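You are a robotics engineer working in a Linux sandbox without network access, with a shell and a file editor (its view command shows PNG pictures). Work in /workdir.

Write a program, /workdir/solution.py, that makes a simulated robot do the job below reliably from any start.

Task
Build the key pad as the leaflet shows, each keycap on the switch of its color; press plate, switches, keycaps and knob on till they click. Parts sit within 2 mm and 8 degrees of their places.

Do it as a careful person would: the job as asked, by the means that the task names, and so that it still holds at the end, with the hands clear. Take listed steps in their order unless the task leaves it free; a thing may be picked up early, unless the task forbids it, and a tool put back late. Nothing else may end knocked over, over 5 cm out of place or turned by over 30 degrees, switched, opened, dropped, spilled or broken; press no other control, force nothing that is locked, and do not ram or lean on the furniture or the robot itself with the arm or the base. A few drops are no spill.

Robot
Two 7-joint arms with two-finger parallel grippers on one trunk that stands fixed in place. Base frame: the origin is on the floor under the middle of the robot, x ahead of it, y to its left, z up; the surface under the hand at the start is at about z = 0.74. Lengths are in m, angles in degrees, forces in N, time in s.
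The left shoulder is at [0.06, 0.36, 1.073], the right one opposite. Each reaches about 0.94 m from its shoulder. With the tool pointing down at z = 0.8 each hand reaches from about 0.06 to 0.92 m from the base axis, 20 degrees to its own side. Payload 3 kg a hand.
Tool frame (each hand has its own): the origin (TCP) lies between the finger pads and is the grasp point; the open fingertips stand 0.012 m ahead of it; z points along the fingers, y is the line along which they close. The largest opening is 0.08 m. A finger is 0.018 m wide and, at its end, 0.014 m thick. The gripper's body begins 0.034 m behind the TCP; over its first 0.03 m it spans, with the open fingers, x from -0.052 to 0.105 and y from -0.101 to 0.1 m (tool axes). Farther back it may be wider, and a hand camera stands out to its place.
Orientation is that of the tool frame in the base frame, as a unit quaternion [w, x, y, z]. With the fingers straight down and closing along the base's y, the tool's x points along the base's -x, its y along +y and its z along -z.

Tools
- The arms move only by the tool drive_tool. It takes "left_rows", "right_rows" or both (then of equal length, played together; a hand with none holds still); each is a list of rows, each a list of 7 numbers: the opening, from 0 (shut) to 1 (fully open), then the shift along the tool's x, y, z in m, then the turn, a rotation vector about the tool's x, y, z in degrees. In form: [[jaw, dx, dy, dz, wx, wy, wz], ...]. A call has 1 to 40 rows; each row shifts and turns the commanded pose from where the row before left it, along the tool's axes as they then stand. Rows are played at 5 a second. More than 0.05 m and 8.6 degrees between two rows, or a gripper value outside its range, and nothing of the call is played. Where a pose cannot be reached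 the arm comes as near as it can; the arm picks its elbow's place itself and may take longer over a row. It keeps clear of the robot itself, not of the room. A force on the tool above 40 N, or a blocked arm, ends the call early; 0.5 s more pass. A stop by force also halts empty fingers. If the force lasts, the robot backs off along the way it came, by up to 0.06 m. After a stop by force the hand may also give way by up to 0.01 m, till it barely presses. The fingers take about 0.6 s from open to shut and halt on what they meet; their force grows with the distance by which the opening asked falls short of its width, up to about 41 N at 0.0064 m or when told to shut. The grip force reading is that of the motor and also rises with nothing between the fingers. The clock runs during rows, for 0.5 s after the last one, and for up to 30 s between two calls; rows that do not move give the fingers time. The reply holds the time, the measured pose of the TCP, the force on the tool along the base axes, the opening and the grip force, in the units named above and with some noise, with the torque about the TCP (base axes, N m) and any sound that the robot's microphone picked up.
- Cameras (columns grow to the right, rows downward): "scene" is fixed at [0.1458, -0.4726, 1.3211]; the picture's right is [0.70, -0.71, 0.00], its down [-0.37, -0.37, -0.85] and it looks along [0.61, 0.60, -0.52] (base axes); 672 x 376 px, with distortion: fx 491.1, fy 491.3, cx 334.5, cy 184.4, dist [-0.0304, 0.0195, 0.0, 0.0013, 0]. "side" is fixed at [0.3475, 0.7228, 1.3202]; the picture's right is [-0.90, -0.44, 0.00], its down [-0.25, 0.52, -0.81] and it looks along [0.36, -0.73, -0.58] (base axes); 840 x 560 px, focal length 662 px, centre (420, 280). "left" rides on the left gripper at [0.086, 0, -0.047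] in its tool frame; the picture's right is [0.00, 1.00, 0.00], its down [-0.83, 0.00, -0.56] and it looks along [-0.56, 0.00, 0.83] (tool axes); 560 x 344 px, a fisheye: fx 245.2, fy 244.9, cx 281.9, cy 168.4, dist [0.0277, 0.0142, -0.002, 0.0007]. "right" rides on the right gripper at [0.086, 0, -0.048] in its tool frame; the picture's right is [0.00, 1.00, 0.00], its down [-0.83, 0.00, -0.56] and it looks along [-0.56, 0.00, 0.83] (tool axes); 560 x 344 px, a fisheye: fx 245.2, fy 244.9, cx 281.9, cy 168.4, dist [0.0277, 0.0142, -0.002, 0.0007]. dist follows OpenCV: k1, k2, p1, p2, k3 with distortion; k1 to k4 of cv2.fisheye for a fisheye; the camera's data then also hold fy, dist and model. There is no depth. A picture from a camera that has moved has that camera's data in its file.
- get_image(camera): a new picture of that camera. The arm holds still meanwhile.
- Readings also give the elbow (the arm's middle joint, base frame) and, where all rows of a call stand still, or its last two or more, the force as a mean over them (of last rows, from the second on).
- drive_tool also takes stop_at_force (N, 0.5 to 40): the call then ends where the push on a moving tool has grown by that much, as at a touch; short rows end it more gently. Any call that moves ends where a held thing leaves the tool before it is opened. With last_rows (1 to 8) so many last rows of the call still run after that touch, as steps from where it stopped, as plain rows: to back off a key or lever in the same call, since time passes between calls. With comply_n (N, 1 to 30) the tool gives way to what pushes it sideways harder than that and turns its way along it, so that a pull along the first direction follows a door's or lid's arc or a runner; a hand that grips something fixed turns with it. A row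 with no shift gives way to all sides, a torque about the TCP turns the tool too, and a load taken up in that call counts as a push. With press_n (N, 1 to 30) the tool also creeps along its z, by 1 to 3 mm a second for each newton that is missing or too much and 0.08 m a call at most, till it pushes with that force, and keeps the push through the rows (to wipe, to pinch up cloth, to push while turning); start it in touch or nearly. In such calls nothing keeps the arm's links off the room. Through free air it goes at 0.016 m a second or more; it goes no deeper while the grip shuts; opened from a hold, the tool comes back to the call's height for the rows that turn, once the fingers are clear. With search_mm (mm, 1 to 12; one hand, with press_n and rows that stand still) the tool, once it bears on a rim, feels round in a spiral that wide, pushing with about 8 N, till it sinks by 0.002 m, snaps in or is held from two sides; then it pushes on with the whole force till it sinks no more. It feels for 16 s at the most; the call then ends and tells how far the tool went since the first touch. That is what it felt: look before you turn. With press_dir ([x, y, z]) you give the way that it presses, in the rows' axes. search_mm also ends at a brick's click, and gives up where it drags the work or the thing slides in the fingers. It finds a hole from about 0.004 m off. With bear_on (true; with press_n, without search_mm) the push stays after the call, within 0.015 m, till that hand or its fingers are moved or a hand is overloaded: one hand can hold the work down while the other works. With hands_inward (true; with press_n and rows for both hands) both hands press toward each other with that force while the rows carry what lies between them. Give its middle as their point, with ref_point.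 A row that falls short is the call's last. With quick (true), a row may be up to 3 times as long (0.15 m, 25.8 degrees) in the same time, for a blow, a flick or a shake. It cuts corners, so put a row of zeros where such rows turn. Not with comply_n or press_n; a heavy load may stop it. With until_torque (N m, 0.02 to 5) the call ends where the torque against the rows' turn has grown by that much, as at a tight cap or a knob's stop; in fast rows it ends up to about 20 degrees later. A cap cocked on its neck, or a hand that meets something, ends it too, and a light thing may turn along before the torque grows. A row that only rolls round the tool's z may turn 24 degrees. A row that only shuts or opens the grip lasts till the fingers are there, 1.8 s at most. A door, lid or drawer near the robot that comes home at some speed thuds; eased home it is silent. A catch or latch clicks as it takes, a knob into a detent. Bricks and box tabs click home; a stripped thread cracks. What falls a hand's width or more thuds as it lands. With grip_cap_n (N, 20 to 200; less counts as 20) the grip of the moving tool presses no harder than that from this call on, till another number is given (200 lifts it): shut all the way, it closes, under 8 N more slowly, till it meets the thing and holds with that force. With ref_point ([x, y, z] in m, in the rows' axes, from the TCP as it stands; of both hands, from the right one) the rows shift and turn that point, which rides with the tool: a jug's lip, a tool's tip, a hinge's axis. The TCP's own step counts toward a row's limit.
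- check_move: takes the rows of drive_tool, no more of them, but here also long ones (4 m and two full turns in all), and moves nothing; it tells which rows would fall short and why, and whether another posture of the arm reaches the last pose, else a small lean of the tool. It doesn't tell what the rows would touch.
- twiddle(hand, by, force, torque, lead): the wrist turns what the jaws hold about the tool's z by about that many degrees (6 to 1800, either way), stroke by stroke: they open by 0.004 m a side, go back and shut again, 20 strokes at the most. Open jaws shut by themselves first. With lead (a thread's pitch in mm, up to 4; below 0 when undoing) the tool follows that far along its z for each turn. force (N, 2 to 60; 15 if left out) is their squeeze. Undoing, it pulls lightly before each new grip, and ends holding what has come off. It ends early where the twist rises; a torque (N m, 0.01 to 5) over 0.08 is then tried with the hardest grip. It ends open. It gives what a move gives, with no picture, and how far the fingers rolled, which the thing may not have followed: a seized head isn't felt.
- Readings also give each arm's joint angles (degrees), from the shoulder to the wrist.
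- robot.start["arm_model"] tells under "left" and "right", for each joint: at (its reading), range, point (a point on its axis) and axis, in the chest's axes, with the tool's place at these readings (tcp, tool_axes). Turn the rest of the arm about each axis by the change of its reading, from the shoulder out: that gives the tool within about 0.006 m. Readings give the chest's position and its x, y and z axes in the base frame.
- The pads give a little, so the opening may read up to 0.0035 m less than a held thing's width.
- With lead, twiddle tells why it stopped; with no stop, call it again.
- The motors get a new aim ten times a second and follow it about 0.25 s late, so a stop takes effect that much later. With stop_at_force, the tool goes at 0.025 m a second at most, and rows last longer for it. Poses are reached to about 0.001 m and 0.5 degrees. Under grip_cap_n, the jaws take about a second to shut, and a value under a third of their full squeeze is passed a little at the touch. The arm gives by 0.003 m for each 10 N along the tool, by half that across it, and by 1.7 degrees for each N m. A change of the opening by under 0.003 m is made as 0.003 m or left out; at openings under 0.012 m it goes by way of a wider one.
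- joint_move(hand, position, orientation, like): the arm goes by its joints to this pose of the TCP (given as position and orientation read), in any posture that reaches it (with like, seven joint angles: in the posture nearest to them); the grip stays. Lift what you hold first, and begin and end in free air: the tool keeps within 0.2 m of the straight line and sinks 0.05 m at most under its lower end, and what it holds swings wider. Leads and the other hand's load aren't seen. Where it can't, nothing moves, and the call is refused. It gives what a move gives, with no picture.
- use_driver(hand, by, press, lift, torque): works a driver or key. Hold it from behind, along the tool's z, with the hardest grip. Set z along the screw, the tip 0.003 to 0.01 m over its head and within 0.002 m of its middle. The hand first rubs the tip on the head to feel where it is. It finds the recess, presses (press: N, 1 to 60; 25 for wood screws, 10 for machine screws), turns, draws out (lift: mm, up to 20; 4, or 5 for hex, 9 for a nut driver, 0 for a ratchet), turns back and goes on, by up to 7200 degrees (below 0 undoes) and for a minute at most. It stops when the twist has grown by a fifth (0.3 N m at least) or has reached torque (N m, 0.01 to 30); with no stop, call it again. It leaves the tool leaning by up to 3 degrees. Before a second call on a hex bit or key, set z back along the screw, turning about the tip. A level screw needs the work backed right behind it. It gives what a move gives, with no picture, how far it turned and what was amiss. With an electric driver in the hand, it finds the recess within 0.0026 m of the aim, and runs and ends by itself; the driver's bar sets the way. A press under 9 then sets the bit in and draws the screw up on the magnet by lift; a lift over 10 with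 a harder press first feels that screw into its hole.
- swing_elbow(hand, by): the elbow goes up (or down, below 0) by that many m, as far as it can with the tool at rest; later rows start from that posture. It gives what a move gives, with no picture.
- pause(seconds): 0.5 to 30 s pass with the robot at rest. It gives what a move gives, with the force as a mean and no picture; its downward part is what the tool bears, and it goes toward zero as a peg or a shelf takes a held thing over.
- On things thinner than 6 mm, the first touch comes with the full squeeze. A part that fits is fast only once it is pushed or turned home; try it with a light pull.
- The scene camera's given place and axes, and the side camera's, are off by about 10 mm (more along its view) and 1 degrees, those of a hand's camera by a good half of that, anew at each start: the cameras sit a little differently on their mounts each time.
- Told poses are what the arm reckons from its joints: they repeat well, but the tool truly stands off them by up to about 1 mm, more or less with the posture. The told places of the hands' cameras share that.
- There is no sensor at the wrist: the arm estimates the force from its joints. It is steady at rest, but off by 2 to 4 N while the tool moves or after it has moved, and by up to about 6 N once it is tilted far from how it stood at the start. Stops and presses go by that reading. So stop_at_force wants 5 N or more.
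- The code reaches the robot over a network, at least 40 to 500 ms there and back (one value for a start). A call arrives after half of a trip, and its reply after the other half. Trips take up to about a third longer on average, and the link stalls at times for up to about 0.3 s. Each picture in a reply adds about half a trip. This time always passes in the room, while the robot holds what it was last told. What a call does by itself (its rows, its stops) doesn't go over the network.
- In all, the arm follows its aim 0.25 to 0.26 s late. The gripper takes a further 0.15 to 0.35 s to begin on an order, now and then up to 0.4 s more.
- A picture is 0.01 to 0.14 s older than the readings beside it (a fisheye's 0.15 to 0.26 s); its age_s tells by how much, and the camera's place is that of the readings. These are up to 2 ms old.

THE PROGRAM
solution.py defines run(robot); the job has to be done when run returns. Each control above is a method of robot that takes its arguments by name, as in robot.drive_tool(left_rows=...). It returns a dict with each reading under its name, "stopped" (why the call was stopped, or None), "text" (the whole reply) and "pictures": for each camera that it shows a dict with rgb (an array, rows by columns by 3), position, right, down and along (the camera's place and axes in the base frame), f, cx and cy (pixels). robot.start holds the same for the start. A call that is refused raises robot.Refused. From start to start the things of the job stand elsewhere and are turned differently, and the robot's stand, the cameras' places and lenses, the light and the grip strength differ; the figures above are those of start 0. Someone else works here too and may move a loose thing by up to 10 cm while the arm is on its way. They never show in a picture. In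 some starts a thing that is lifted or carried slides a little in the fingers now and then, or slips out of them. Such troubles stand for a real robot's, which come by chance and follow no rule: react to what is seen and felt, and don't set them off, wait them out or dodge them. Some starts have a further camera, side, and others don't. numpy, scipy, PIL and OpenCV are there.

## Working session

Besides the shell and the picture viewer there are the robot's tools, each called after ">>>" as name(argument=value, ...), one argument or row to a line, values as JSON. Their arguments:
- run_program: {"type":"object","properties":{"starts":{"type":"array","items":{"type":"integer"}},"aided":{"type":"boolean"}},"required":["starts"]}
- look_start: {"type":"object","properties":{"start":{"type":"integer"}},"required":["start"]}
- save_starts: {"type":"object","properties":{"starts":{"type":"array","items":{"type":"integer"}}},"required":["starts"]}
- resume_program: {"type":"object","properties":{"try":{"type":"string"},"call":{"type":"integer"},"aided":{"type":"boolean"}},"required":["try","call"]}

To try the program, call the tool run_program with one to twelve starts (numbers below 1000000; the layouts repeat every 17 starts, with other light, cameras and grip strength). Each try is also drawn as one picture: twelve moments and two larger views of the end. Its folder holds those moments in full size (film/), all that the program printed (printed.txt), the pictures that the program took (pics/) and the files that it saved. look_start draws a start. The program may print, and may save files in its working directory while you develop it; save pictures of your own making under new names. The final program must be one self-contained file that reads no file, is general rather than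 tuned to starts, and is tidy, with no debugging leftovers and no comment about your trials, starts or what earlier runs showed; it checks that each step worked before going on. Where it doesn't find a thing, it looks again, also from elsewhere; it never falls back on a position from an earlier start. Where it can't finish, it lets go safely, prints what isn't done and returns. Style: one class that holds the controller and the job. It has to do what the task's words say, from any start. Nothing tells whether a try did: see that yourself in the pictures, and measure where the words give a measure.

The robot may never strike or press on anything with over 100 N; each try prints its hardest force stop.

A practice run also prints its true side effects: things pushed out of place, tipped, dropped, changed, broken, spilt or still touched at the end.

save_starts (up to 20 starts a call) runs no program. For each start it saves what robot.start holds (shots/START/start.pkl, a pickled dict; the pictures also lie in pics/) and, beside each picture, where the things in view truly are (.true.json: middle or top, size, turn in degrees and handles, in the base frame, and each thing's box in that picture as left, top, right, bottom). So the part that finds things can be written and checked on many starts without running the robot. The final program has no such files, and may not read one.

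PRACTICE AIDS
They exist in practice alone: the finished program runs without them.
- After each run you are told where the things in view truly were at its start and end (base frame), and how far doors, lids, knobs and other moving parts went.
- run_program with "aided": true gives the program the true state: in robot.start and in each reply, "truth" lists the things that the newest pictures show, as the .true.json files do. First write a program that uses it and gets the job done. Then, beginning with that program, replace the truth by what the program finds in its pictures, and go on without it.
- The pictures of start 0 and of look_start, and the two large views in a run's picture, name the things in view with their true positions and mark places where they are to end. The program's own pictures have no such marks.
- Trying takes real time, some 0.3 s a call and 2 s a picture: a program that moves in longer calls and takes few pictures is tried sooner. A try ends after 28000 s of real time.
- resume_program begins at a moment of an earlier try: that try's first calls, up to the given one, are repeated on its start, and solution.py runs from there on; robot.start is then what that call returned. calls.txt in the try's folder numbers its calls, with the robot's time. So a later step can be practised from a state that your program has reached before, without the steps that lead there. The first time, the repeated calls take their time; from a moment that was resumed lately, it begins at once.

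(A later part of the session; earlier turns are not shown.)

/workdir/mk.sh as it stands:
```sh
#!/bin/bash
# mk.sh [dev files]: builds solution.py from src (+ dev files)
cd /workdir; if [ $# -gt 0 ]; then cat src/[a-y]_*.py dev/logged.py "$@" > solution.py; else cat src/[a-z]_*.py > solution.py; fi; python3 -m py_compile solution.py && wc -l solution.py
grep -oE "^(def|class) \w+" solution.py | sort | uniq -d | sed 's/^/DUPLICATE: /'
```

```bash
cd /workdir; sed -n 1,290p src/g_grasp.py
```

```text
    # ------------------------------------------------------------------------ planning

    def seat_of(self, part):
        """The pose in which a part has to end."""
        pad = self.things[self.pad]
        height = FITS[part.kind].seat - (FITS["plate"].seat if self.pad == "plate" else 0)
        place = KEYS[self.colours.index(part.colour)] if part.colour else SHAFT * (part.kind == "knob")
        return placed(body(part.kind, place + height * UP, colour=part.colour), pad)

    def ways_in(self, part):
        """The ways to put a part in, best first: the axis of the pad that the fingers close along, and a roll about x.

        A finger doesn't fit between two keycaps, unless the hand is rolled to keep that finger high.
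        """
        pad = self.things[self.pad]
        place = relative(self.seat_of(part), pad).p
        caps = [np.abs(other.p - place) for other in pad.load if other.kind == part.kind == "keycap"]
        beside, across = (any(apart[axis] < 35 * MM and apart[1 - axis] < MM for apart in caps) for axis in (0, 1))
        return [(0, 0)] * (not beside) + [(1, -ROLL * np.sign(place[1]))] if across else [(1, 0)]

    def seat_pose(self, held):
        """The builder's pose at which what it holds is in its seat, or None if it has none."""
        seat, obstacles, hand = self.seat_of(held), self.obstacles(held.name), relative(body("tool", 0 * UP), held)
        swings = {"board": [0], "plate": [0], "knob": range(0, 360, 10)}.get(held.kind, range(0, 360, 90))
        for axis, roll in self.ways_in(held):
            poses = [placed(hand, body("seat", seat.p, seat.R @ rot("x", roll) @ rot("z", swing))) for swing in swings]
            poses = [pose for pose in poses if abs(pose.R[:, 1] @ seat.R[:, axis]) > 0.95
                     and self.in_reach(self.builder, pose, obstacles, STRETCH + 0.008)]
            if poses:
                return min(poses, key=lambda pose: abs(posture(self.builder, pose).twist - self.builder.twist.mean()))
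        return None

    def can_work_on(self, pad, stretch=STRETCH):
        """Whether the builder can get at all the seats of the pad, in the ways that their keycaps call for."""
        obstacles = self.obstacles(self.pad)
        plain, rolled = ([rot("x", roll) @ pointing(swing) for swing in (0, 180)] for roll in (0, ROLL))
        outer = rolled + [pointing(90), pointing(270)]
        return all(any(self.in_reach(self.builder, placed(body("tool", seat + 34 * MM * UP, R), pad), obstacles, stretch)
                       for R in ways) for seat, ways in zip([*KEYS, SHAFT], [plain] * 3 + [outer, rolled, outer, plain]))

    def plan_grip(self, name, arms):
        """The best way for one of the arms to take a part, or None. If it is square, the builder can fit the part."""
        part, obstacles, around = self.things[name], self.obstacles(name), self.obstacles(name, "table")
        best, floor = None, self.things["table"].p[2] + 0.6 * MM * (part.kind in HEART)
        options = [(grip.cost + (20 * (not grip.square) if arm is self.builder else 27), grip, arm)
                   for grip, arm in product(grips_of(part), arms)]
        for least, grip, arm in sorted(options, key=lambda option: option[0]):
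            if best and least >= best.cost:
                break
            pose, square = body("tool", grip.p, grip.R), grip.square and arm is self.builder
            if is_too_far(arm, pose, STRETCH + 0.006):
                continue
            for play, toll in ((4 * MM, 0), (2.5 * MM, 1), (1.5 * MM, 3)):
                fingers = finger_boxes(pose, grip.width - 2 * MM, grip.span + 2 * play)
                room = clearance(fingers, around, 2.5 * MM)
                cost = least + toll + (2.5 - room / MM) * 2
                if room < 0.6 * MM or lowest(fingers) < floor or (best and cost >= best.cost):
                    continue
                stand = posture(arm, pose)
                cost += abs(stand.twist - arm.twist.mean()) / 100 + 30 * max(stand.stretch - 0.66, 0)
                cost += 10 * (stand.stretch > STRETCH) + 12 * sum(
                    norm(bad.p - pose.p) < 4 * MM and abs(bad.R[:, 1] @ pose.R[:, 1]) > 0.97 for bad in self.bad_grips)
                if (not self.in_reach(arm, pose, obstacles, STRETCH + 0.006)
                        or square and not self.seat_pose(relative(part, pose))):
                    break
                if not best or cost < best.cost:
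                    best = copy(grip)
                    best.arm, best.pose, best.square, best.cost, best.span = arm, pose, square, cost, grip.span + 2 * play
        return best

    def is_handy(self, part, around):
        """Whether the fingers would get round a small part, or at the long edges of a large one, with room to spare."""
        R = rot("z", yaw_of(part.R))
        if part.kind not in HEART:
            return clearance([(part.p + (side * (29 * part.R[:, 1] + 12 * R[:, 1]) + 15 * UP) * MM, R,
                               np.array([16, 12, 15]) * MM) for side in (-1, 1)], around) > 0
        point = np.r_[heart(part)[:2], lowest(boxes_of(part)) + 4.5 * MM + TIP]
        poses = (body("tool", point, R @ pointing(swing) @ rot("y", lean)) for lean in (0, 15, -15) for swing in range(0, 360, 90))
        return any(clearance(finger_boxes(pose, 0, FITS[part.kind].width + 18 * MM), around, 3 * MM) > 1.5 * MM
                   and any(self.in_reach(arm, pose, around) for arm in self.arms) for pose in poses)

    def ground(self, place):
        """The point of the table, or of a tray's floor, at a place."""
        point = np.array([*place, self.things["table"].p[2]])
        inside = any((np.abs((point - tray.p) @ tray.R) < np.array(TRAY_SHAPE) / 2 * MM).all()
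                     for tray in self.things.values() if tray.kind == "tray")
        return point + 4 * MM * inside * UP

    def free_places(self):
        """The places where there is room for what is held; roomy ones, and those on the way to the pad, come first."""
        held, here, around, places = self.arm.held, self.tool().p, self.obstacles("table"), []
        for place in map(self.ground, product(np.arange(0.48, 0.82, 0.012), np.arange(-0.55, 0.55, 0.012))):
            if norm((place - self.arm.shoulder)[:2]) < 0.8 and (held.name == self.todo[0] or norm((place - here)[:2]) > 0.03):
                room = next((room for room in (28, 18, 9) if clearance([box(body("place", place), *slab(
                    *[FITS[held.kind].width / MM / 2 + room] * 2, 2, 30))], around, MM) > 0), None)
                if room:
                    places.append((norm(place - here) + norm(place - self.things[self.pad].p) / 2 - 6 * room * MM, place))
        return [place for _, place in sorted(places, key=lambda entry: entry[0])]

    def plan_drop(self):
        """The pose at which to set down what is held: as upright as can be, where the next grip on it will be a good one."""
        held, obstacles, around = self.arm.held, self.obstacles(), self.obstacles("table")
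        yaw, width, leans = yaw_and_lean(self.tool().R)[0], FITS[held.kind].width, rightings(held)
        lying = tilt_of(TOOL_DOWN @ rot("y", leans[0]) @ held.R) > 45

        def can_retake(place, pose, arms, slants, stretch):
            part = placed(held, pose)
            facing = yaw_and_lean(pose.R)[0] if held.kind in HEART else yaw_of(part.R)
            grips = (body("tool", place + 16 * MM * UP, pointing(facing + swing) @ rot("y", slant)) for slant in slants
                     for swing in range(0, 360, 90 if held.kind in HEART and not lying else 180))
            return any(self.in_reach(arm, grip, obstacles, stretch)
                       and clearance(finger_boxes(grip, width, width + 16 * MM), around) > 0
                       for grip in grips if not lying or grip.R[:2, 2] @ part.R[:2, 2] < 0.1 for arm in arms)

        # Who is to take it next, at which leans, and how far the arms may stretch: from the best case to the worst.
        best = LEANS if lying else [0]
        cases = [([self.builder], best, STRETCH - 0.01), ([self.builder], best, STRETCH + 0.003),
                 (self.arms, best, STRETCH) if lying else ([self.builder], (-22, 22), STRETCH), (self.arms, [0], STRETCH)]
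        for lean, (arms, slants, stretch), place in product(leans[:13:4], cases, self.free_places()):
            if min(norm((place - arm.shoulder)[:2]) for arm in arms) > 0.8 + 0.08 * any(slants):
                continue
            for swing in (0, 30, -30, 60, -60, 90, -90, 135, -135, 180):
                pose = body("tool", 0 * UP, pointing(yaw + swing) @ rot("y", lean))
                pose.p = place - placed(held, pose).p
                pose.p[2] += place[2] + 0.5 * MM - lowest(self.front_boxes(pose, 12 * MM))
                if (self.in_reach(self.arm, pose, obstacles, stretch) and can_retake(place, pose, arms, slants, stretch)
                        and clearance(self.front_boxes(raised(pose, 6 * MM), 12 * MM), around) > 4 * MM):
                    return pose
        raise RuntimeError("there is no free place to set it down")

    def slides(self, thing, suits):
        """The ways in which a thing can be slid to a place that suits; short ones tend to come first."""
        around, small, ways = self.obstacles(thing.name, "table"), thing.kind in HEART, []
        lift = (1 if small else 3) * MM
        least = min(clearance(boxes_of(raised(thing, lift)), around), 0) - 0.7 * lift
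        for angle in range(0, 360, 10 if small else 15):
            way = (rot("z", yaw_of(thing.R)) if small else thing.R) @ rot("z", angle)[:, 0]
            way[2] = max(way[2], 0)
            for distance in np.arange(1, 40) * 4 * MM:
                moved = body(thing.kind, thing.p + way * distance, thing.R)
                if clearance(boxes_of(raised(moved, lift)), around) < least or way[2] * distance > 12 * MM:
                    break
                # A small part turns square to the fingers that push it.
                moved.R = rot("z", wrap(angle, 90) * small) @ moved.R
                if distance > 15 * MM and suits(moved):
                    ways.append(way * distance)
                    break
        return sorted(ways, key=lambda way: norm(way) * self.chance.uniform(1, 2))

    def plan_shove(self, part):
        """An arm, a pose of its shut fingers beside a small part, and a way to push it to a handy place; or None."""
        around, obstacles, own = self.obstacles(part.name, "table"), self.obstacles(part.name), boxes_of(part)
        ways = self.slides(part, lambda moved: self.is_handy(moved, around))
        arms = sorted(self.arms, key=lambda arm: arm is not self.arm)
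        leans = [0 * UP] + [np.radians(lean) * axis for lean in (11, 20) for axis in ring(0 * UP, 1, 0, 8)[1]]

        def gap(pose, way, boxes):
            return clearance(finger_boxes(body("tool", pose.p + way, pose.R), 0, 0), boxes, 3 * MM)

        for lean, arm, way, swing in product(leans, arms, ways, (0, 180, 90, 270)):
            R, ahead = pointing(heading(way) + swing, lean), unit(way)
            if not self.in_reach(arm, body("tool", heart(part) - 15 * MM * ahead - TIP * R[:, 2], R), obstacles):
                continue
            for aside, height in product((0, 4, -4, 8, -8), (2, 6.2)):
                pose = body("tool", heart(part) + (np.cross(UP, ahead) * aside - 14 * ahead) * MM - TIP * R[:, 2], R)
                pose.p[2] += lowest(own) + height * MM - lowest(finger_boxes(pose, 0, 0))
                while gap(pose, 0, stack(own)) < 2 * MM:
                    pose.p -= 2 * MM * ahead
                if gap(pose, 10 * MM * ahead, stack(own)) < -2.5 * MM and all(
                        gap(pose, step, around) > 0.5 * MM and self.in_reach(arm, body("tool", pose.p + step, R), obstacles)
                        for step in np.outer(np.linspace(0, 1.15, 6), way)):
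                    return arm, pose, way
        return None

    def plan_drag(self, name, suits, arm):
        """Where to put an arm's fingers on a thing and which way to go to slide it to a place that suits, or None."""
        thing, around, obstacles = self.things[name], self.obstacles(name, "table"), self.obstacles(name)
        small = thing.kind in HEART
        # If there is no other way, a small part is rolled over what is low enough.
        ways = self.slides(thing, suits) or small and self.slides(raised(thing, 11 * MM), suits)
        middle, R, half = boxes_of(thing)[0]
        top = middle + (np.abs(R[2]) @ half - 2 * MM if small else half[2]) * UP
        if not ways:
            return None
        spots = [(top, (x, y, 0)) for x in (0, 4, -4, 7, -7) for y in (7, -7, 11, -11)]
        if name == "base":
            spots = [(thing.p + post + 23.5 * MM * UP, (0, 0, 0)) for post in POSTS @ R.T]
        outward, jaw = heading(top - arm.shoulder), PINCH * (name == "base")

        def is_clear(pose, way):
            pose = body("tool", pose.p + way - 3 * MM * small * UP, pose.R)
            return (clearance(finger_boxes(pose, 0, jaw), around, MM) > 0.5 * MM
                    and self.in_reach(arm, pose, obstacles, STRETCH + 0.006))

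        leans = [(0, 0), *product((10, 18, 26), (0, 15, -15, 45, -45, 90, -90, 135, -135, 180))]
        for (lean, aside), swing in product(leans, (0, 180, 90, 270, 45, 135, 225, 315)):
            R = pointing(outward + swing, -np.radians(lean) * rot("z", outward + aside)[:, 1])
            poses = [body("tool", spot + R @ offset * MM - TIP * R[:, 2], R) for spot, offset in spots]
            overhangs = [spots[0][0][2] - lowest(finger_boxes(pose, 0, 0)) for pose in poses]
            poses = [raised(pose, overhang) for pose, overhang in zip(poses, overhangs) if overhang < 3.5 * MM or not small]
            poses = [pose for pose in poses if is_clear(pose, 0)]
            for way in ways:
                for pose in sorted(poses, key=lambda pose: -pose.p @ way * (name == "base")):
                    if all(is_clear(pose, way * share) for share in (1, 0.8, 0.6, 0.4, 0.2)):
                        return pose, way * [1, 1, 0]
        return None

    # ------------------------------------------------------------------------ handling

    def lower(self, goal):
        """Feels its way down to a pose; gives how far above it the hand has stayed."""
        for _ in range(2):
            before = self.tool().p[2]
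            if not self.go(goal, 2 * MM, stop_at_force=7) or before - self.tool().p[2] < 1 * MM:
                break
        return self.tool().p[2] - goal.p[2]

    def pick(self, name, grip, views):
        """Takes a part and lifts it."""
        part = self.things[name]
        hand = relative(grip.pose, part)
        self.arm.jaw = grip.span / OPENING
        self.travel(raised(grip.pose, 32 * MM))
        last = self.look()
        check = copy(part)
        fit([check], [last], (2, 2, 0.3, 0, 0, 1), self.others(name))
        if check.score < 0.4 and part.kind in HEART:
            raise RuntimeError(f"the {name} is not where it was")
        fit([part], views + [last], (1, 1, 1, 0, 0, 2), self.others(name), (3, 2, 1.5))
        pose = placed(hand, part)
        self.bad_grips.append(pose)
        self.settle(raised(pose, 12 * MM))
        standing = part.kind in HEART and tilt_of(part.R) < 5
        height = lowest(finger_boxes(pose, 0, 0)) - part.p[2]
        deeper = height + 3 * MM if standing else grip.deeper
        touch = self.lower(raised(pose, -deeper)) - deeper
        if touch > 1.5 * MM:
            raise RuntimeError(f"a finger has met something beside the {name}")
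        if standing:
            error = (touch + height) * (-2.2 * MM < touch + height < 3.6 * MM)
            part.p[2] += error
            self.settle(raised(pose, error))
        self.set_jaw(grip.width - SQUEEZE, 6)
        if not self.arm.jaw * OPENING + MM < self.width() < grip.width + 1.5 * MM:
            self.set_jaw(grip.span)
            raise RuntimeError(f"the fingers have not taken hold of the {name}")
        self.bad_grips, self.tries, self.doubted = [], 0, False
        self.arm.held = gripped(self.things.pop(name), self.tool(), grip.middle)
        self.arm.held.chances, self.arm.held.refused = grip.square * (2 if part.kind in HEART else 3), False
        self.shift(24 * MM * UP, step=6 * MM)
        self.set_jaw(0, 3)
        if self.width() < 0.6 * grip.width:
            self.note_loss()

    def shove(self, name):
        """Pushes a small part from the side to a place where it is easy to take; tells whether it can."""
        plan = self.things[name].kind in HEART and self.plan_shove(self.things[name])
        if not plan:
            return False
        arm, pose, way = plan
        self.engage(arm)
        self.arm.jaw = 0
        self.travel(raised(pose, 25 * MM), rest=6)
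        self.settle(raised(pose, 10 * MM))
        self.lower(raised(pose, -3 * MM))
        self.shift(2 * MM * UP)
        self.shift(way + 5 * MM * unit(way), step=3 * MM, stop_at_force=12)
        self.shift(-3 * MM * unit(way))
        self.shift(30 * MM * UP, step=7 * MM)
        self.things[name].p += way
        return True

    def drag(self, name, suits, arm):
        """Slides a part by its top, or the base by a post, to a place that suits; tells whether the arm can."""
        plan = self.plan_drag(name, suits, arm)
        if not plan:
            return False
        pose, way = plan
        self.engage(arm)
        self.arm.jaw = PINCH / OPENING * (name == "base")
        self.travel(raised(pose, 30 * MM), rest=6)
        if name == "base":
            self.lower(pose)
            self.set_jaw(0)
            self.shift(way + MM * UP, step=4 * MM, stop_at_force=15)
            self.set_jaw(PINCH)
        elif self.lower(raised(pose, -8 * MM)) < 1 * MM:
            raise RuntimeError(f"the fingers have missed the {name}")
        elif self.things[name].kind in HEART:
```

```bash
cd /workdir; sed -n 290,580p src/g_grasp.py; cat dev/logged.py; cat dev/x20.py
```

```text
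        elif self.things[name].kind in HEART:
            self.shift(-2 * MM * UP)
            self.shift(way, step=3 * MM)
        else:
            self.shift(way, step=3 * MM, press_n=5, press_dir=(-UP @ pose.R).tolist())
        self.shift(35 * MM * UP, step=7 * MM)
        self.things[name].p += way
        return True

    def move_base(self, away_from=None):
        """Slides the base to a place where the builder can work on it, well away from a part that lies against it."""
        self.use(self.builder)
        yaw, around = heading(self.things["base"].p - self.arm.shoulder), self.obstacles("base", "table")
        if away_from or self.sight("base", (10, 0, 120), yaw) and not self.can_work_on(self.things["base"]):
            if not self.drag("base", lambda base: self.can_work_on(base, STRETCH - 0.01) and (
                    clearance(boxes_of(base), stack(boxes_of(away_from)), 0.1) > 50 * MM if away_from
                    else clearance(boxes_of(base), around) > 10 * MM), self.builder):
                raise RuntimeError("there is no better place for the base")
            self.locate("base", yaw)

    def make_room(self, name):
        """Frees a part that the fingers can't get at: by sliding it or the base, or by taking a neighbour away."""
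        part, around = self.things[name], self.obstacles(name, "table")

        def distance(thing):
            return min(norm((thing.p - arm.shoulder)[:2]) for arm in self.arms)

        if self.shove(name):
            return
        aims = [lambda moved: self.is_handy(moved, around)]
        aims += [lambda moved: distance(moved) < distance(part) - 0.012] * (part.kind in HEART)
        near = [other for other in self.things.values() if other.kind in HEART and other.name != name
                and norm(other.p - part.p) < 45 * MM and self.plan_grip(other.name, self.arms)]
        arms = sorted(self.arms, key=lambda arm: arm is not self.arm)
        if near and name == self.todo[0]:
            self.take(min(near, key=lambda other: norm(other.p - part.p)).name)
        elif not any(self.drag(name, aim, arm) for aim, arm in product(aims, arms)):
            if self.pad != "base":
                raise RuntimeError(f"there is no way to take hold of the {name}")
            self.move_base(part)

    def take(self, name):
        """Looks at a part and picks it up; if there is no room for the fingers, it makes room."""
        part, planned = self.things[name], self.plan_grip(name, self.arms)
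        self.engage(planned.arm if planned else min(self.arms, key=lambda arm: norm(arm.shoulder - part.p)))
        yaw = yaw_and_lean(planned.pose.R)[0] if planned else heading(part.p - self.arm.shoulder)
        self.arm.jaw = 0.45 if part.kind in HEART else 1.0
        views = self.inspect(name, yaw) if part.kind in HEART else self.locate(name, yaw)
        if not views:
            return self.hunt(name)
        if (name == self.todo[0] and part.kind != "switch" and self.arm is self.builder and not self.doubted
                and self.is_seated(name, views)):
            return self.finish(name)
        grip, best = self.plan_grip(name, [self.arm]), self.plan_grip(name, self.arms)
        self.tries += 1
        if self.tries > 4 or not planned and not best:
            self.tries = 0
            self.make_room(name)
        elif best and best.awkward and self.tries < 3 and self.shove(name):
            return
        elif grip and (grip.square or grip.cost < best.cost + 8):
            self.pick(name, grip, views)

    def release(self, play=5 * MM):
        """Opens the fingers a little and draws them up; the part stays."""
        part, self.arm.held = placed(self.arm.held, self.tool()), None
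        self.set_jaw(self.width() + play, 4)
        self.shift(28 * MM * UP, step=7 * MM)
        return part

    def set_down(self):
        pose = self.plan_drop()
        self.travel(raised(pose, 22 * MM))
        self.lower(pose)
        part = self.release(11 * MM)
        self.things[part.name] = part

    def spare_clicks(self):
        """How many more parts have clicked home than count as fitted; below 0 if one of these has come loose."""
        fitted = sum(part.kind not in ("base", "board") for part in with_load(self.things[self.pad]))
        return self.clicks - self.pops - fitted

    def push(self, seated, stride=2, most=np.inf):
        """Presses down toward a pose by strides (mm), up to a click or a force, then eases off; tells whether it clicked.

        If a part has come loose before, the first click may be its own, so the push goes on.
        """
        self.play([], 2)
        start, idle, clicks, total = self.tool().p, self.force(), self.clicks, np.zeros(3)
        while total[2] > -0.045:
            height, load = self.tool().p[2] - seated.p[2], self.force() - idle
            if (self.clicks > clicks and (self.spare_clicks() > 0 or norm(self.force()) > 32)
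                    or height < -4 * MM or norm(load) > min(most, 18 if height > 6 * MM else most)):
                break
            step = np.r_[np.round(load[:2] / 4), -stride if norm(self.force()) < 33 else -1] * MM
            total += step
            if self.shift(step):
                return self.clicks > clicks
        self.shift(self.tool().p - start - total, step=4 * MM)
        return self.clicks > clicks

    def pose_at(self, seat, place):
        """The upright pose that closes across the pad and has the fingertips at a place (mm) in a seat's frame."""
        point, obstacles = seat.p + seat.R @ place * MM + TIP * UP, self.obstacles()
        return min((body("tool", point, pointing(yaw_of(seat.R) + swing)) for swing in (0, 180)), key=lambda pose: (
            not self.in_reach(self.arm, pose, obstacles), norm(turn_of(pose.R.T @ self.tool().R))))

    def centre_board(self):
        """Pushes the ends of the board and the plate flush: a board at the end of its play can jam when the pad is pressed."""
        plate, around = self.things["plate"], self.obstacles("plate", "base")
        seat = self.seat_of(plate)
        for end in (1, -1):
            pose, way = self.pose_at(seat, (80 * end, 0, -7)), -end * seat.R[:, 0]
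            if (clearance(finger_boxes(pose, 0, 0), around) < 1.5 * MM
                    or not self.in_reach(self.arm, pose, around, STRETCH + 0.008)):
                continue
            self.arm.jaw = 0
            self.travel(raised(pose, 24 * MM), rest=6)
            self.settle(raised(pose, 12 * MM))
            if self.lower(pose) < 2 * MM:
                self.shift(9 * MM * way, step=MM, stop_at_force=10)
                for thing in (seat, plate, self.things["base"]):
                    thing.p = thing.p + max((self.tool().p - pose.p) @ way - 5 * MM, 0) * way
                self.shift(-4 * MM * way)
            self.shift(24 * MM * UP, step=7 * MM)

    def check_board(self):
        """Measures how the board lies, by the knob if that is on. If it has jammed off its place, it is forced back."""
        self.use(self.builder)
        yaw, others = heading(self.things[self.pad].p - self.arm.shoulder), self.others(self.pad)
        views, pad = [self.sight(self.pad, (10, aside, 85), yaw) for aside in (35, -35)], self.things[self.pad]
        seat, along = [part for part in pad.load if part.kind in ("board", "knob")][-1], pad.R[:, 0]
        mark = fit_along(placed(seat, pad), along, (0, -2.5, 2.5), views, (2, 2, 1, 0, 0, 1), others)
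        pad = self.things[self.pad] = fit_along(pad, along, (0, -2.5, 2.5), views, (3, 3, 3, 1, 1, 2), [mark, *others])
        off = relative(mark, pad).p - seat.p
        # A board that has been freed lies on the other side of its play.
        self.jam = np.sign(off[0]) * ((abs(off[0]) > 1.25 * MM or off[0] * self.jam > 0.6 * MM) and off[2] < 1.7 * MM)
        if self.jam:
            pose = self.pose_at(self.seat_of(body("knob", 0 * UP)), (off[0] / MM, 0, 4))
            self.force_back(pose, -self.jam * along, FITS["knob"].width if mark.kind == "knob" else 6 * MM)
            raise RuntimeError("the board has jammed off its place")

    def force_back(self, pose, way, width):
        """Grips the shaft or its knob and drags it slowly along, leaning on it so hard that the base holds back."""
        self.arm.jaw = (width + 12 * MM) / OPENING
        self.travel(raised(pose, 25 * MM), rest=6)
        self.settle(raised(pose, 15 * MM))
        if self.lower(pose) < 2 * MM:
            self.set_jaw(width - SQUEEZE)
            self.set_jaw(0, 3)
            start, total = self.tool().p, np.zeros(3)
            for _ in range(20):
                load = self.force()
                if (self.tool().p - start) @ way > 8 * MM or norm(load) > 37:
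                    break
                step = np.clip(np.round((load - 28 * UP + 0.8 * load[2] * way) / 3), -2, 2) * MM
                total += step
                if self.shift(step, rest=2 + 28 * (load[2] > 23)):
                    total = self.tool().p - start
                    break
            self.shift(self.tool().p - start - total, step=3 * MM)
            self.set_jaw(width + 12 * MM)
        self.shift(30 * MM * UP, step=7 * MM)

    def correct_height(self, error):
        """A touch has shown that everything lies higher than the hand's camera makes out."""
        self.arm.mount[:3] -= error * self.arm.view.tool.R[:, 2] @ self.arm.view.told_R
        self.arm.level += error
        for thing in self.things.values():
            thing.p = thing.p + error * UP

    def press(self, part):
        """Presses a part home with the shut fingertips on its top; tells whether it has clicked."""
        pose = self.pose_at(self.seat_of(part), (0, 0, BULK[part.kind][0][1][2]))
        self.arm.jaw = 0
        self.travel(raised(pose, 20 * MM), rest=6)
        self.settle(raised(pose, (4 + 10 * (part.kind == "knob")) * MM))
        if part.kind != "plate":
            self.lower(raised(pose, 1 * MM))
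        clicked = self.push(pose, 1 if part.kind == "plate" else 2)
        if clicked and part.kind == "plate":
            self.correct_height(np.clip(self.tool().p[2] - pose.p[2], -2 * MM, 2 * MM))
        self.shift(28 * MM * UP, step=7 * MM)
        return clicked

    def feel_in(self, pose, rolled):
        """Lowers the held part into its seat, rubbing it lightly round on a rim; tells whether it has sunk in.

        A rolled keycap sinks too little to tell by, so it is always rubbed round.
        """
        sizes, small, clicks = FITS[self.arm.held.kind], self.arm.held.kind in HEART, self.clicks
        depth = pose.p[2] + sizes.caught - 3 * MM
        self.settle(raised(pose, sizes.clear + 2 * MM * rolled))
        for radius in (1, 2, 0) if rolled else (1, 1, 2, 2, 1, 0):
            stopped = self.shift((depth - self.tool().p[2]) * UP, step=(1 + small) * MM, stop_at_force=5 + 2 * small)
            tool = self.tool()
            ease = 0 if stopped else round(tool.p[2] - depth, 3)
            sunk = self.clicks > clicks or tool.p[2] - pose.p[2] < sizes.caught and not rolled
            if sunk or not radius:
                break
            circle = [(0, 0), *np.round(ring(0 * UP, radius * 1.1, 0, 8 * radius)[0][:, :2], 3), (radius * MM, 0), (0, 0)]
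            self.play([body("tool", tool.p + [x, y, ease - MM], tool.R) for x, y in circle], 1)
        if ease:
            self.shift(ease * UP)
        return sunk or rolled

    def check_hold(self, view):
        """Measures how the board or the plate lies in the fingers, as it may have slid."""
        held, view = self.arm.held, Record(**{**vars(view), "blocks": blinds(view.tool, self.width())})
        part = fit_along(placed(held, view.tool), view.tool.R[:, 0], (0, -3, 3, -6, 6, -9, 9, -12, 12),
                         [view], (1.5, 1.5, 1.5, 4, 4, 2), (), (8, 5, 3, 2, 1.5))
        if part.score < 0.7:
            raise RuntimeError(f"it is not plain to see how the {held.name} is held")
        seen = relative(part, view.tool)
        held.p, held.R = seen.p, seen.R

    def aim(self):
        pose = self.seat_pose(self.arm.held)
        if not pose:
            raise RuntimeError(f"the seat of the {self.arm.held.name} is out of reach")
        return pose

    def line_up(self):
        """Brings the held part over its seat and looks at both; gives the hand's pose with the part seated."""
        for again in range(3):
            pose, views = self.aim(), []
            if self.pad == "base" or again:
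                side = np.sign((pose.p - self.tool().p) @ pose.R[:, 1]) * (-1) ** again
                views = [self.sight(self.pad, (10, 100 * side, 65), yaw_and_lean(pose.R)[0])]
            self.travel(raised(self.aim(), 35 * MM))
            views.append(self.look())
            if self.arm.held.kind not in HEART:
                self.check_hold(views[-1])
            if self.track(self.pad, views):
                return self.aim()
        raise RuntimeError("the pad is not where it was")

    def is_seated(self, name, views):
        """Whether the views show that a part lies in its seat, pressed home or not."""
        part, small = self.things[name], self.things[name].kind in HEART
        if norm(part.p - self.seat_of(part).p) > 15 * MM or small and not self.track(self.pad, views):
            return False
        off = relative(part, self.seat_of(part))
        if not small:
            return off.p[2] < FITS[name].caught and tilt_of(part.R) < 1.1 and abs(yaw_of(off.R)) < 8
        return (norm(off.p[:2]) < 2 * MM and off.p[2] < FITS[part.kind].caught + 0.8 * MM and tilt_of(off.R) < 12
                and (name == "knob" or abs(wrap(yaw_of(off.R), 90)) < 8))

    def note_fitted(self, name):
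        """From now on a part belongs to the pad."""
        seat, pad = self.seat_of(self.things.pop(name)), self.things[self.pad]
        if name == "plate":
            seat.load = [relative(part, seat) for part in with_load(self.things.pop("base"))]
            self.things[name], self.pad = seat, name
        else:
            pad.load = pad.load + [relative(seat, pad)]
        self.todo.remove(name)

    def finish(self, name):
        """Presses home a part that lies in its seat. The board only lies on the posts."""
        part, pad = self.things[name], self.things[self.pad]
        if part.kind not in HEART:
            pad.p, pad.R = np.r_[part.p[:2], pad.p[2]], rot("z", yaw_of(part.R))
        if name == "plate":
            self.centre_board()
        if name != "board" and not self.press(part) and self.spare_clicks() < 1:
            raise RuntimeError(f"the {name} doesn't click in")
        self.note_fitted(name)

    def insert(self):
        """Puts the held part into its seat. If it doesn't click in from the fingers, it is left lying there."""
        held, sizes, clicks = self.arm.held, FITS[self.arm.held.kind], self.clicks
        held.chances -= 1
        pose = self.line_up()
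        rolled = held.kind == "keycap" and tilt_of(placed(held, pose).R) > ROLL / 2
        sunk = self.feel_in(pose, rolled)
        if rolled:
            # This centres the keycap on its stem. Any deeper, the finger would be wedged against the next keycap.
            self.push(pose, most=11)
        elif held.kind in HEART and (self.clicks == clicks or self.spare_clicks() < 1):
            sunk = self.push(pose) or held.kind != "switch" and self.tool().p[2] - pose.p[2] < sizes.caught
        if not sunk:
            held.refused = True
            raise RuntimeError(f"the {held.name} doesn't go in")
        self.things[held.name] = self.release({"keycap": 2, "switch": 3.4}.get(held.kind, 6) * MM)
        if self.clicks > clicks:
            self.note_fitted(held.name)
        elif rolled:
            self.things[held.name].R = self.seat_of(held).R


import pickle,time,traceback,functools
np.set_printoptions(suppress=True,linewidth=170,precision=2)
def tbody(t):
    n=t['name'];p=np.array(t['centre'],float);R=rot('z',t['yaw'])
    if n=='switch plate': p[2]=t['foot_top_z'][1];return body('plate',p,R)
    if n=='pad circuit board': p[2]-=.0098;return body('board',p,R)
    p[2]=t['foot_top_z'][0]
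    if n=='pad base': return body('base',p,R)
    if n=='volume knob': return body('knob',p,R)
    return body(n.split()[1],p,R,n.split()[0])
def show(b,tag=''): print('  ',tag,b.name,b.p*1e3,'yaw %.1f tilt %.1f score %.2f'%(yaw_of(b.R),tilt_of(b.R),b.score),flush=True)
class Spy:
    def __init__(s,robot,owner): s.r=robot;s.o=owner;s.start=robot.start;s.Refused=robot.Refused;s.n=0
    def __getattr__(s,k):
        def f(**kw):
            r=getattr(s.r,k)(**kw);s.n+=1;s.o.note(r);return r
        return f
class Logged(KeyPadBuilder):
    def __init__(s,robot):
        s.log=[];s.truth={};s.tag='';s.lines=[];s.depth=0;super().__init__(Spy(robot,s));s.note(robot.start)
    def note(s,r):
        for t in r.get('truth',[]) or []: s.truth[tbody(t).name]=t
    def say(s,*a):
        s.lines.append('%4d %4d %5.0f '%(s.robot.n,len(s.log),s.readings['t'])+'  '*s.depth+' '.join(map(str,a)))
    def state(s): return pickle.loads(pickle.dumps(dict(things=s.things,held=s.arm.held,pad=s.pad,colours=s.colours,todo=s.todo,arms={a.name:(a.mount,a.level,a.jaw) for a in s.arms},builder=s.builder.name,arm=s.arm.name,readings={k:v for k,v in s.readings.items() if k!='pictures'})))
    def look(s):
        r=s.call('get_image',camera=s.arm.name);pic=r['pictures'][s.arm.name]
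        s.log.append(dict(tag=s.tag,picture=pic,tool=s.tool(),width=s.width(),mount=s.arm.mount.copy(),truth=dict(s.truth),t=s.readings['t'],call=s.robot.n,**s.state()))
        return s.hand_view(pic)
    def play(s,poses,rest,**kw):
        try: return super().play(poses,rest,**kw)
        finally:
            r=s.readings;h=[l[:40] for l in r['text'].splitlines() if l.startswith('heard')]
            s.say('.',s.arm.name[0],len(poses),s.tool().p*1e3,'F',s.force().round(1),'w%.1f'%(s.width()*1e3),h or '',(r['stopped'] or '')[:60])
    def call(s,control,**kw):
        r=super().call(control,**kw)
        if control not in('drive_tool','get_image'): s.say('*',control,kw.get('hand'),np.array(s.readings[s.arm.name+'_joint angles']).round(),'->',np.array(r[s.arm.name+'_joint angles']).round(),(np.array(r[s.arm.name+'_position'])-s.tool().p)*1e3)
        return r
    def attempt(s,step,*a):
        import io,contextlib
        with contextlib.redirect_stdout(io.StringIO()) as o: r=super().attempt(step,*a)
        o=o.getvalue()
        if step!=s.recover:
            s.same=s.same+1 if o and o==s.last else 0;s.last=o
        if o and not s.same: print(s.robot.n,o.replace('Trouble: the ','').strip())
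        if s.same>(8 if 'jammed' in s.last else 3) or s.robot.n>s.cap: raise KeyError('repeats')
        return r
    same=0;last='';cap=1400
    def save(s):
        for k in range(0,max(len(s.log),1),40): pickle.dump(dict(log=s.log[k:k+40],mounts={a.name:a.mount for a in s.arms}),open('log%02d.pkl'%(k//40),'wb'))
        open('trace.txt','w').write('\n'.join(s.lines)+'\n')
def brief(x):
    if isinstance(x,Record) and hasattr(x,'kind'): return '<%s %s y%.1f t%.1f s%.2f>'%(x.name,x.p*1e3,yaw_of(x.R),tilt_of(x.R),x.score)
    if isinstance(x,Record) and hasattr(x,'span'): return '<grip %s sq%d c%.1f o%.1f %s y%.0f l%.0f>'%(x.arm.name,x.square,x.cost,x.span*1e3,x.pose.p*1e3,yaw_and_lean(x.pose.R)[0],180-tilt_of(x.pose.R))
    if isinstance(x,Record): return getattr(x,'name','<>')
    if isinstance(x,(list,tuple)): return '['+', '.join(map(brief,x))+']'
    if callable(x): return 'f'
    if isinstance(x,float): return '%.4g'%x
    if isinstance(x,np.ndarray): return str(x*1e3)
    return str(x)
def traced(name):
    f=getattr(KeyPadBuilder,name)
    def g(s,*a,**k):
        quiet=name in('plan_grip','plan_drop','track','match','check_hold','scan','is_seated','plan_drag','plan_shove')
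        if not quiet: s.say('>',name,brief(a));s.tag=name
        s.depth+=1;t0=time.process_time()
        try: r=f(s,*a,**k)
        except Exception as e: s.depth-=1;s.say('!',name,repr(e));raise
        s.depth-=1;extra=''
        if name in('track','locate','calibrate'): extra=brief(s.things[a[0]])
        if name=='calibrate': extra+=' mount %s %s'%(s.arm.mount[:3]*1e3,np.degrees(s.arm.mount[3:]))
        if name=='scan': extra=''.join('\n'+' '*24+brief(s.things[n])+(' true %s t%d'%((tbody(s.truth[n]).p-s.things[n].p)*1e3,s.truth[n]['tilt']) if n in s.truth else '') for n in r)
        if name in('pick','check_hold') and s.arm.held:
            h=s.arm.held;extra=brief(h)
            if name=='check_hold' and h.name in s.truth: extra+=' true %s t%d'%((tbody(s.truth[h.name]).p-s.tool().p)@s.tool().R*1e3,s.truth[h.name]['tilt'])
        if quiet or extra or r is not None: s.say('<',name,a[0] if quiet and a and isinstance(a[0],str) else '',brief(r) if name not in('scan','locate','calibrate','inspect') else '',extra,'(%.1fs)'%(time.process_time()-t0))
        return r
    return g
for _n in 'survey match track locate calibrate read_leaflet scan inspect hunt plan_grip plan_drop pick take set_down push press feel_in check_hold line_up insert is_seated drag shove plan_shove plan_drag move_base make_room finish recover review check_board force_back verify centre_board correct_height'.split():
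    if hasattr(KeyPadBuilder,_n): setattr(Logged,_n,traced(_n))
def run(robot):
    s=Logged(robot)
    try: s.build();s.leave()
    except KeyError as e: print('ABORT',e) if 'repeats' in str(e) else traceback.print_exc(limit=-3)
    except Exception: traceback.print_exc(limit=-3)
    finally: s.save();print('calls',s.robot.n,'pictures',len(s.log),'t',s.readings['t'],'todo',s.todo[:1])
```

```bash
cd /workdir; ./mk.sh; python3 -m pyflakes solution.py 2>&1 | head; awk 'length>120{print FILENAME":"FNR": "length}' src/*.py | wc -l; awk 'length>120{print FILENAME":"FNR": "$0}' src/*.py; cat dev/ed.py; python3 - <<'E'
import re,ast
s=open('solution.py').read()
t=ast.parse(s)
names=set()
for n in ast.walk(t):
    if isinstance(n,ast.FunctionDef): names.add(n.name)
for n in t.body:
    if isinstance(n,ast.Assign):
        for x in ast.walk(n.targets[0]):
            if isinstance(x,ast.Name): names.add(x.id)
print([n for n in names if len(re.findall(r'\b'+n+r'\b',s))<2])
for f in ast.walk(t):
    if isinstance(f,ast.FunctionDef):
        st={x.id for x in ast.walk(f) if isinstance(x,ast.Name) and isinstance(x.ctx,ast.Store)}|{a.arg for a in f.args.args}
        ld={x.id for x in ast.walk(f) if isinstance(x,ast.Name) and isinstance(x.ctx,ast.Load)}
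        if st-ld-{'_'}: print(f.name,st-ld-{'_'})
E
```

```text
1966 solution.py
python3.13: No module named pyflakes
31
src/a_geom.py:408:     clear = np.clip(b / ({"any": 0.12, "grey": 0.1, "colour": 0.2, "brass": 0.2}.get(cue, 0.3) * level + 0.003) - 0.15, 0, 1)
src/a_geom.py:416:     for part in [thing] + [part for part in parts[1:] if (part.kind in TAPERS or thing.kind == "base") and part.name not in apart]:
src/b_search.py:30:         return [("shade", 0.7, np.vstack([holes + [13 * MM, 0, 0], holes - [13 * MM, 0, 0]]), np.vstack([holes, holes])),
src/c_parts.py:84:     """Whether a view shows no colour on the knob, on a switch's stem and in a keycap's socket, but on a keycap's top."""
src/c_parts.py:86:         return sample(painted(view, part.colour), project(view, ring(0 * UP, radius, z, 12)[0] @ part.R.T + part.p)[None])
src/c_parts.py:146:         sketches = np.array([sketch(part, view, lambda points: shadow(view, points), 2 * half + 1) for view, _ in looks])
src/c_parts.py:147:         seen = sketches * [lay_out(view, spot, half * cell, cell, others, (spot - heart(part))[2])[1] for view, _ in looks]
src/d_space.py:63:     """How the arm stands, elbow up, at a pose of the tool: stretch, bend of the wrist, twist of the last joint, links."""
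src/d_space.py:81:     links.append(box(body("link", arm.shoulder, np.array([upper, outward, np.cross(upper, outward)]).T), *UPPER_ARM_BULK))
src/d_space.py:110:     skews = (0, 6, -6, 12, -12, 18, -18) if large and upright else (0, 18, -18, 35, -35) if part.kind in TAPERS else (0,)
src/e_move.py:35:         """Uses one of the robot's controls; counts the clicks of parts going home and the pops of parts coming loose."""
src/e_move.py:62:             self.things[part.name] = body(part.kind, [*part.p[:2], TABLE + 3 * MM], rot("z", yaw_of(part.R)), part.colour)
src/e_move.py:94:         """Whether an arm can take a pose, or just pass it, with its links and the gripper's body clear of everything."""
src/e_move.py:98:         return (stand.stretch < stretch and (passing or stand.bend > 0.05 and arm.twist[0] + 8 < stand.twist < arm.twist[1] - 8)
src/f_look.py:27:         changes = product((0, 15, -15, 30, -30, 60, -60, 90, -90, 135, -135, 180), (0, 10, 20, 40, 70), (0, 15, 30, 50, 80, 120))
src/f_look.py:60:         levels = [0] if old.kind not in FITS else [FITS[name].seat] if name == self.pad else np.array([4, 16, 28, 40]) * MM
src/f_look.py:158:         if part.score < 0.5 or part.cover < 0.3 + 0.1 * knob or part.worth < 1.05 + 0.1 * knob or knob and lying and self.todo[0] != "knob":
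src/g_grasp.py:39:         return all(any(self.in_reach(self.builder, placed(body("tool", seat + 34 * MM * UP, R), pad), obstacles, stretch)
src/g_grasp.py:40:                        for R in ways) for seat, ways in zip([*KEYS, SHAFT], [plain] * 3 + [outer, rolled, outer, plain]))
src/g_grasp.py:69:                     best.arm, best.pose, best.square, best.cost, best.span = arm, pose, square, cost, grip.span + 2 * play
src/g_grasp.py:79:         poses = (body("tool", point, R @ pointing(swing) @ rot("y", lean)) for lean in (0, 15, -15) for swing in range(0, 360, 90))
src/g_grasp.py:94:             if norm((place - self.arm.shoulder)[:2]) < 0.8 and (held.name == self.todo[0] or norm((place - here)[:2]) > 0.03):
src/g_grasp.py:98:                     places.append((norm(place - here) + norm(place - self.things[self.pad].p) / 2 - 6 * room * MM, place))
src/g_grasp.py:102:         """The pose at which to set down what is held: as upright as can be, where the next grip on it will be a good one."""
src/g_grasp.py:119:                  (self.arms, best, STRETCH) if lying else ([self.builder], (-22, 22), STRETCH), (self.arms, [0], STRETCH)]
src/g_grasp.py:171:                         gap(pose, step, around) > 0.5 * MM and self.in_reach(arm, body("tool", pose.p + step, R), obstacles)
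src/g_grasp.py:201:             poses = [raised(pose, overhang) for pose, overhang in zip(poses, overhangs) if overhang < 3.5 * MM or not small]
src/g_grasp.py:373:         """Presses down toward a pose by strides (mm), up to a click or a force, then eases off; tells whether it clicked.
src/g_grasp.py:398:         """Pushes the ends of the board and the plate flush: a board at the end of its play can jam when the pad is pressed."""
src/g_grasp.py:490:             circle = [(0, 0), *np.round(ring(0 * UP, radius * 1.1, 0, 8 * radius)[0][:, :2], 3), (radius * MM, 0), (0, 0)]
src/h_job.py:21:             costs.append((sum(grip.cost if grip else 100 for grip in grips) + 60 * (not self.can_work_on(base)), base.R))
def sub(f,a,b):
    f={'a':'src/a_geom.py','b':'src/b_search.py','c':'src/c_parts.py','d':'src/d_space.py','e':'src/e_move.py','f':'src/f_look.py','g':'src/g_grasp.py','h':'src/h_job.py','L':'dev/logged.py'}.get(f,f)
    f='/workdir/'+f;s=open(f).read();assert s.count(a)==1,(f,a,s.count(a));open(f,'w').write(s.replace(a,b))
def between(f,a,b,new):
    f={'a':'src/a_geom.py','b':'src/b_search.py','c':'src/c_parts.py','d':'src/d_space.py','e':'src/e_move.py','f':'src/f_look.py','g':'src/g_grasp.py','h':'src/h_job.py','L':'dev/logged.py'}.get(f,f)
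    f='/workdir/'+f;s=open(f).read();i=s.index(a);j=s.index(b,i+1) if b else len(s);open(f,'w').write(s[:i]+new+s[j:])
['__init__', 'run']
in_reach {'self'}
```

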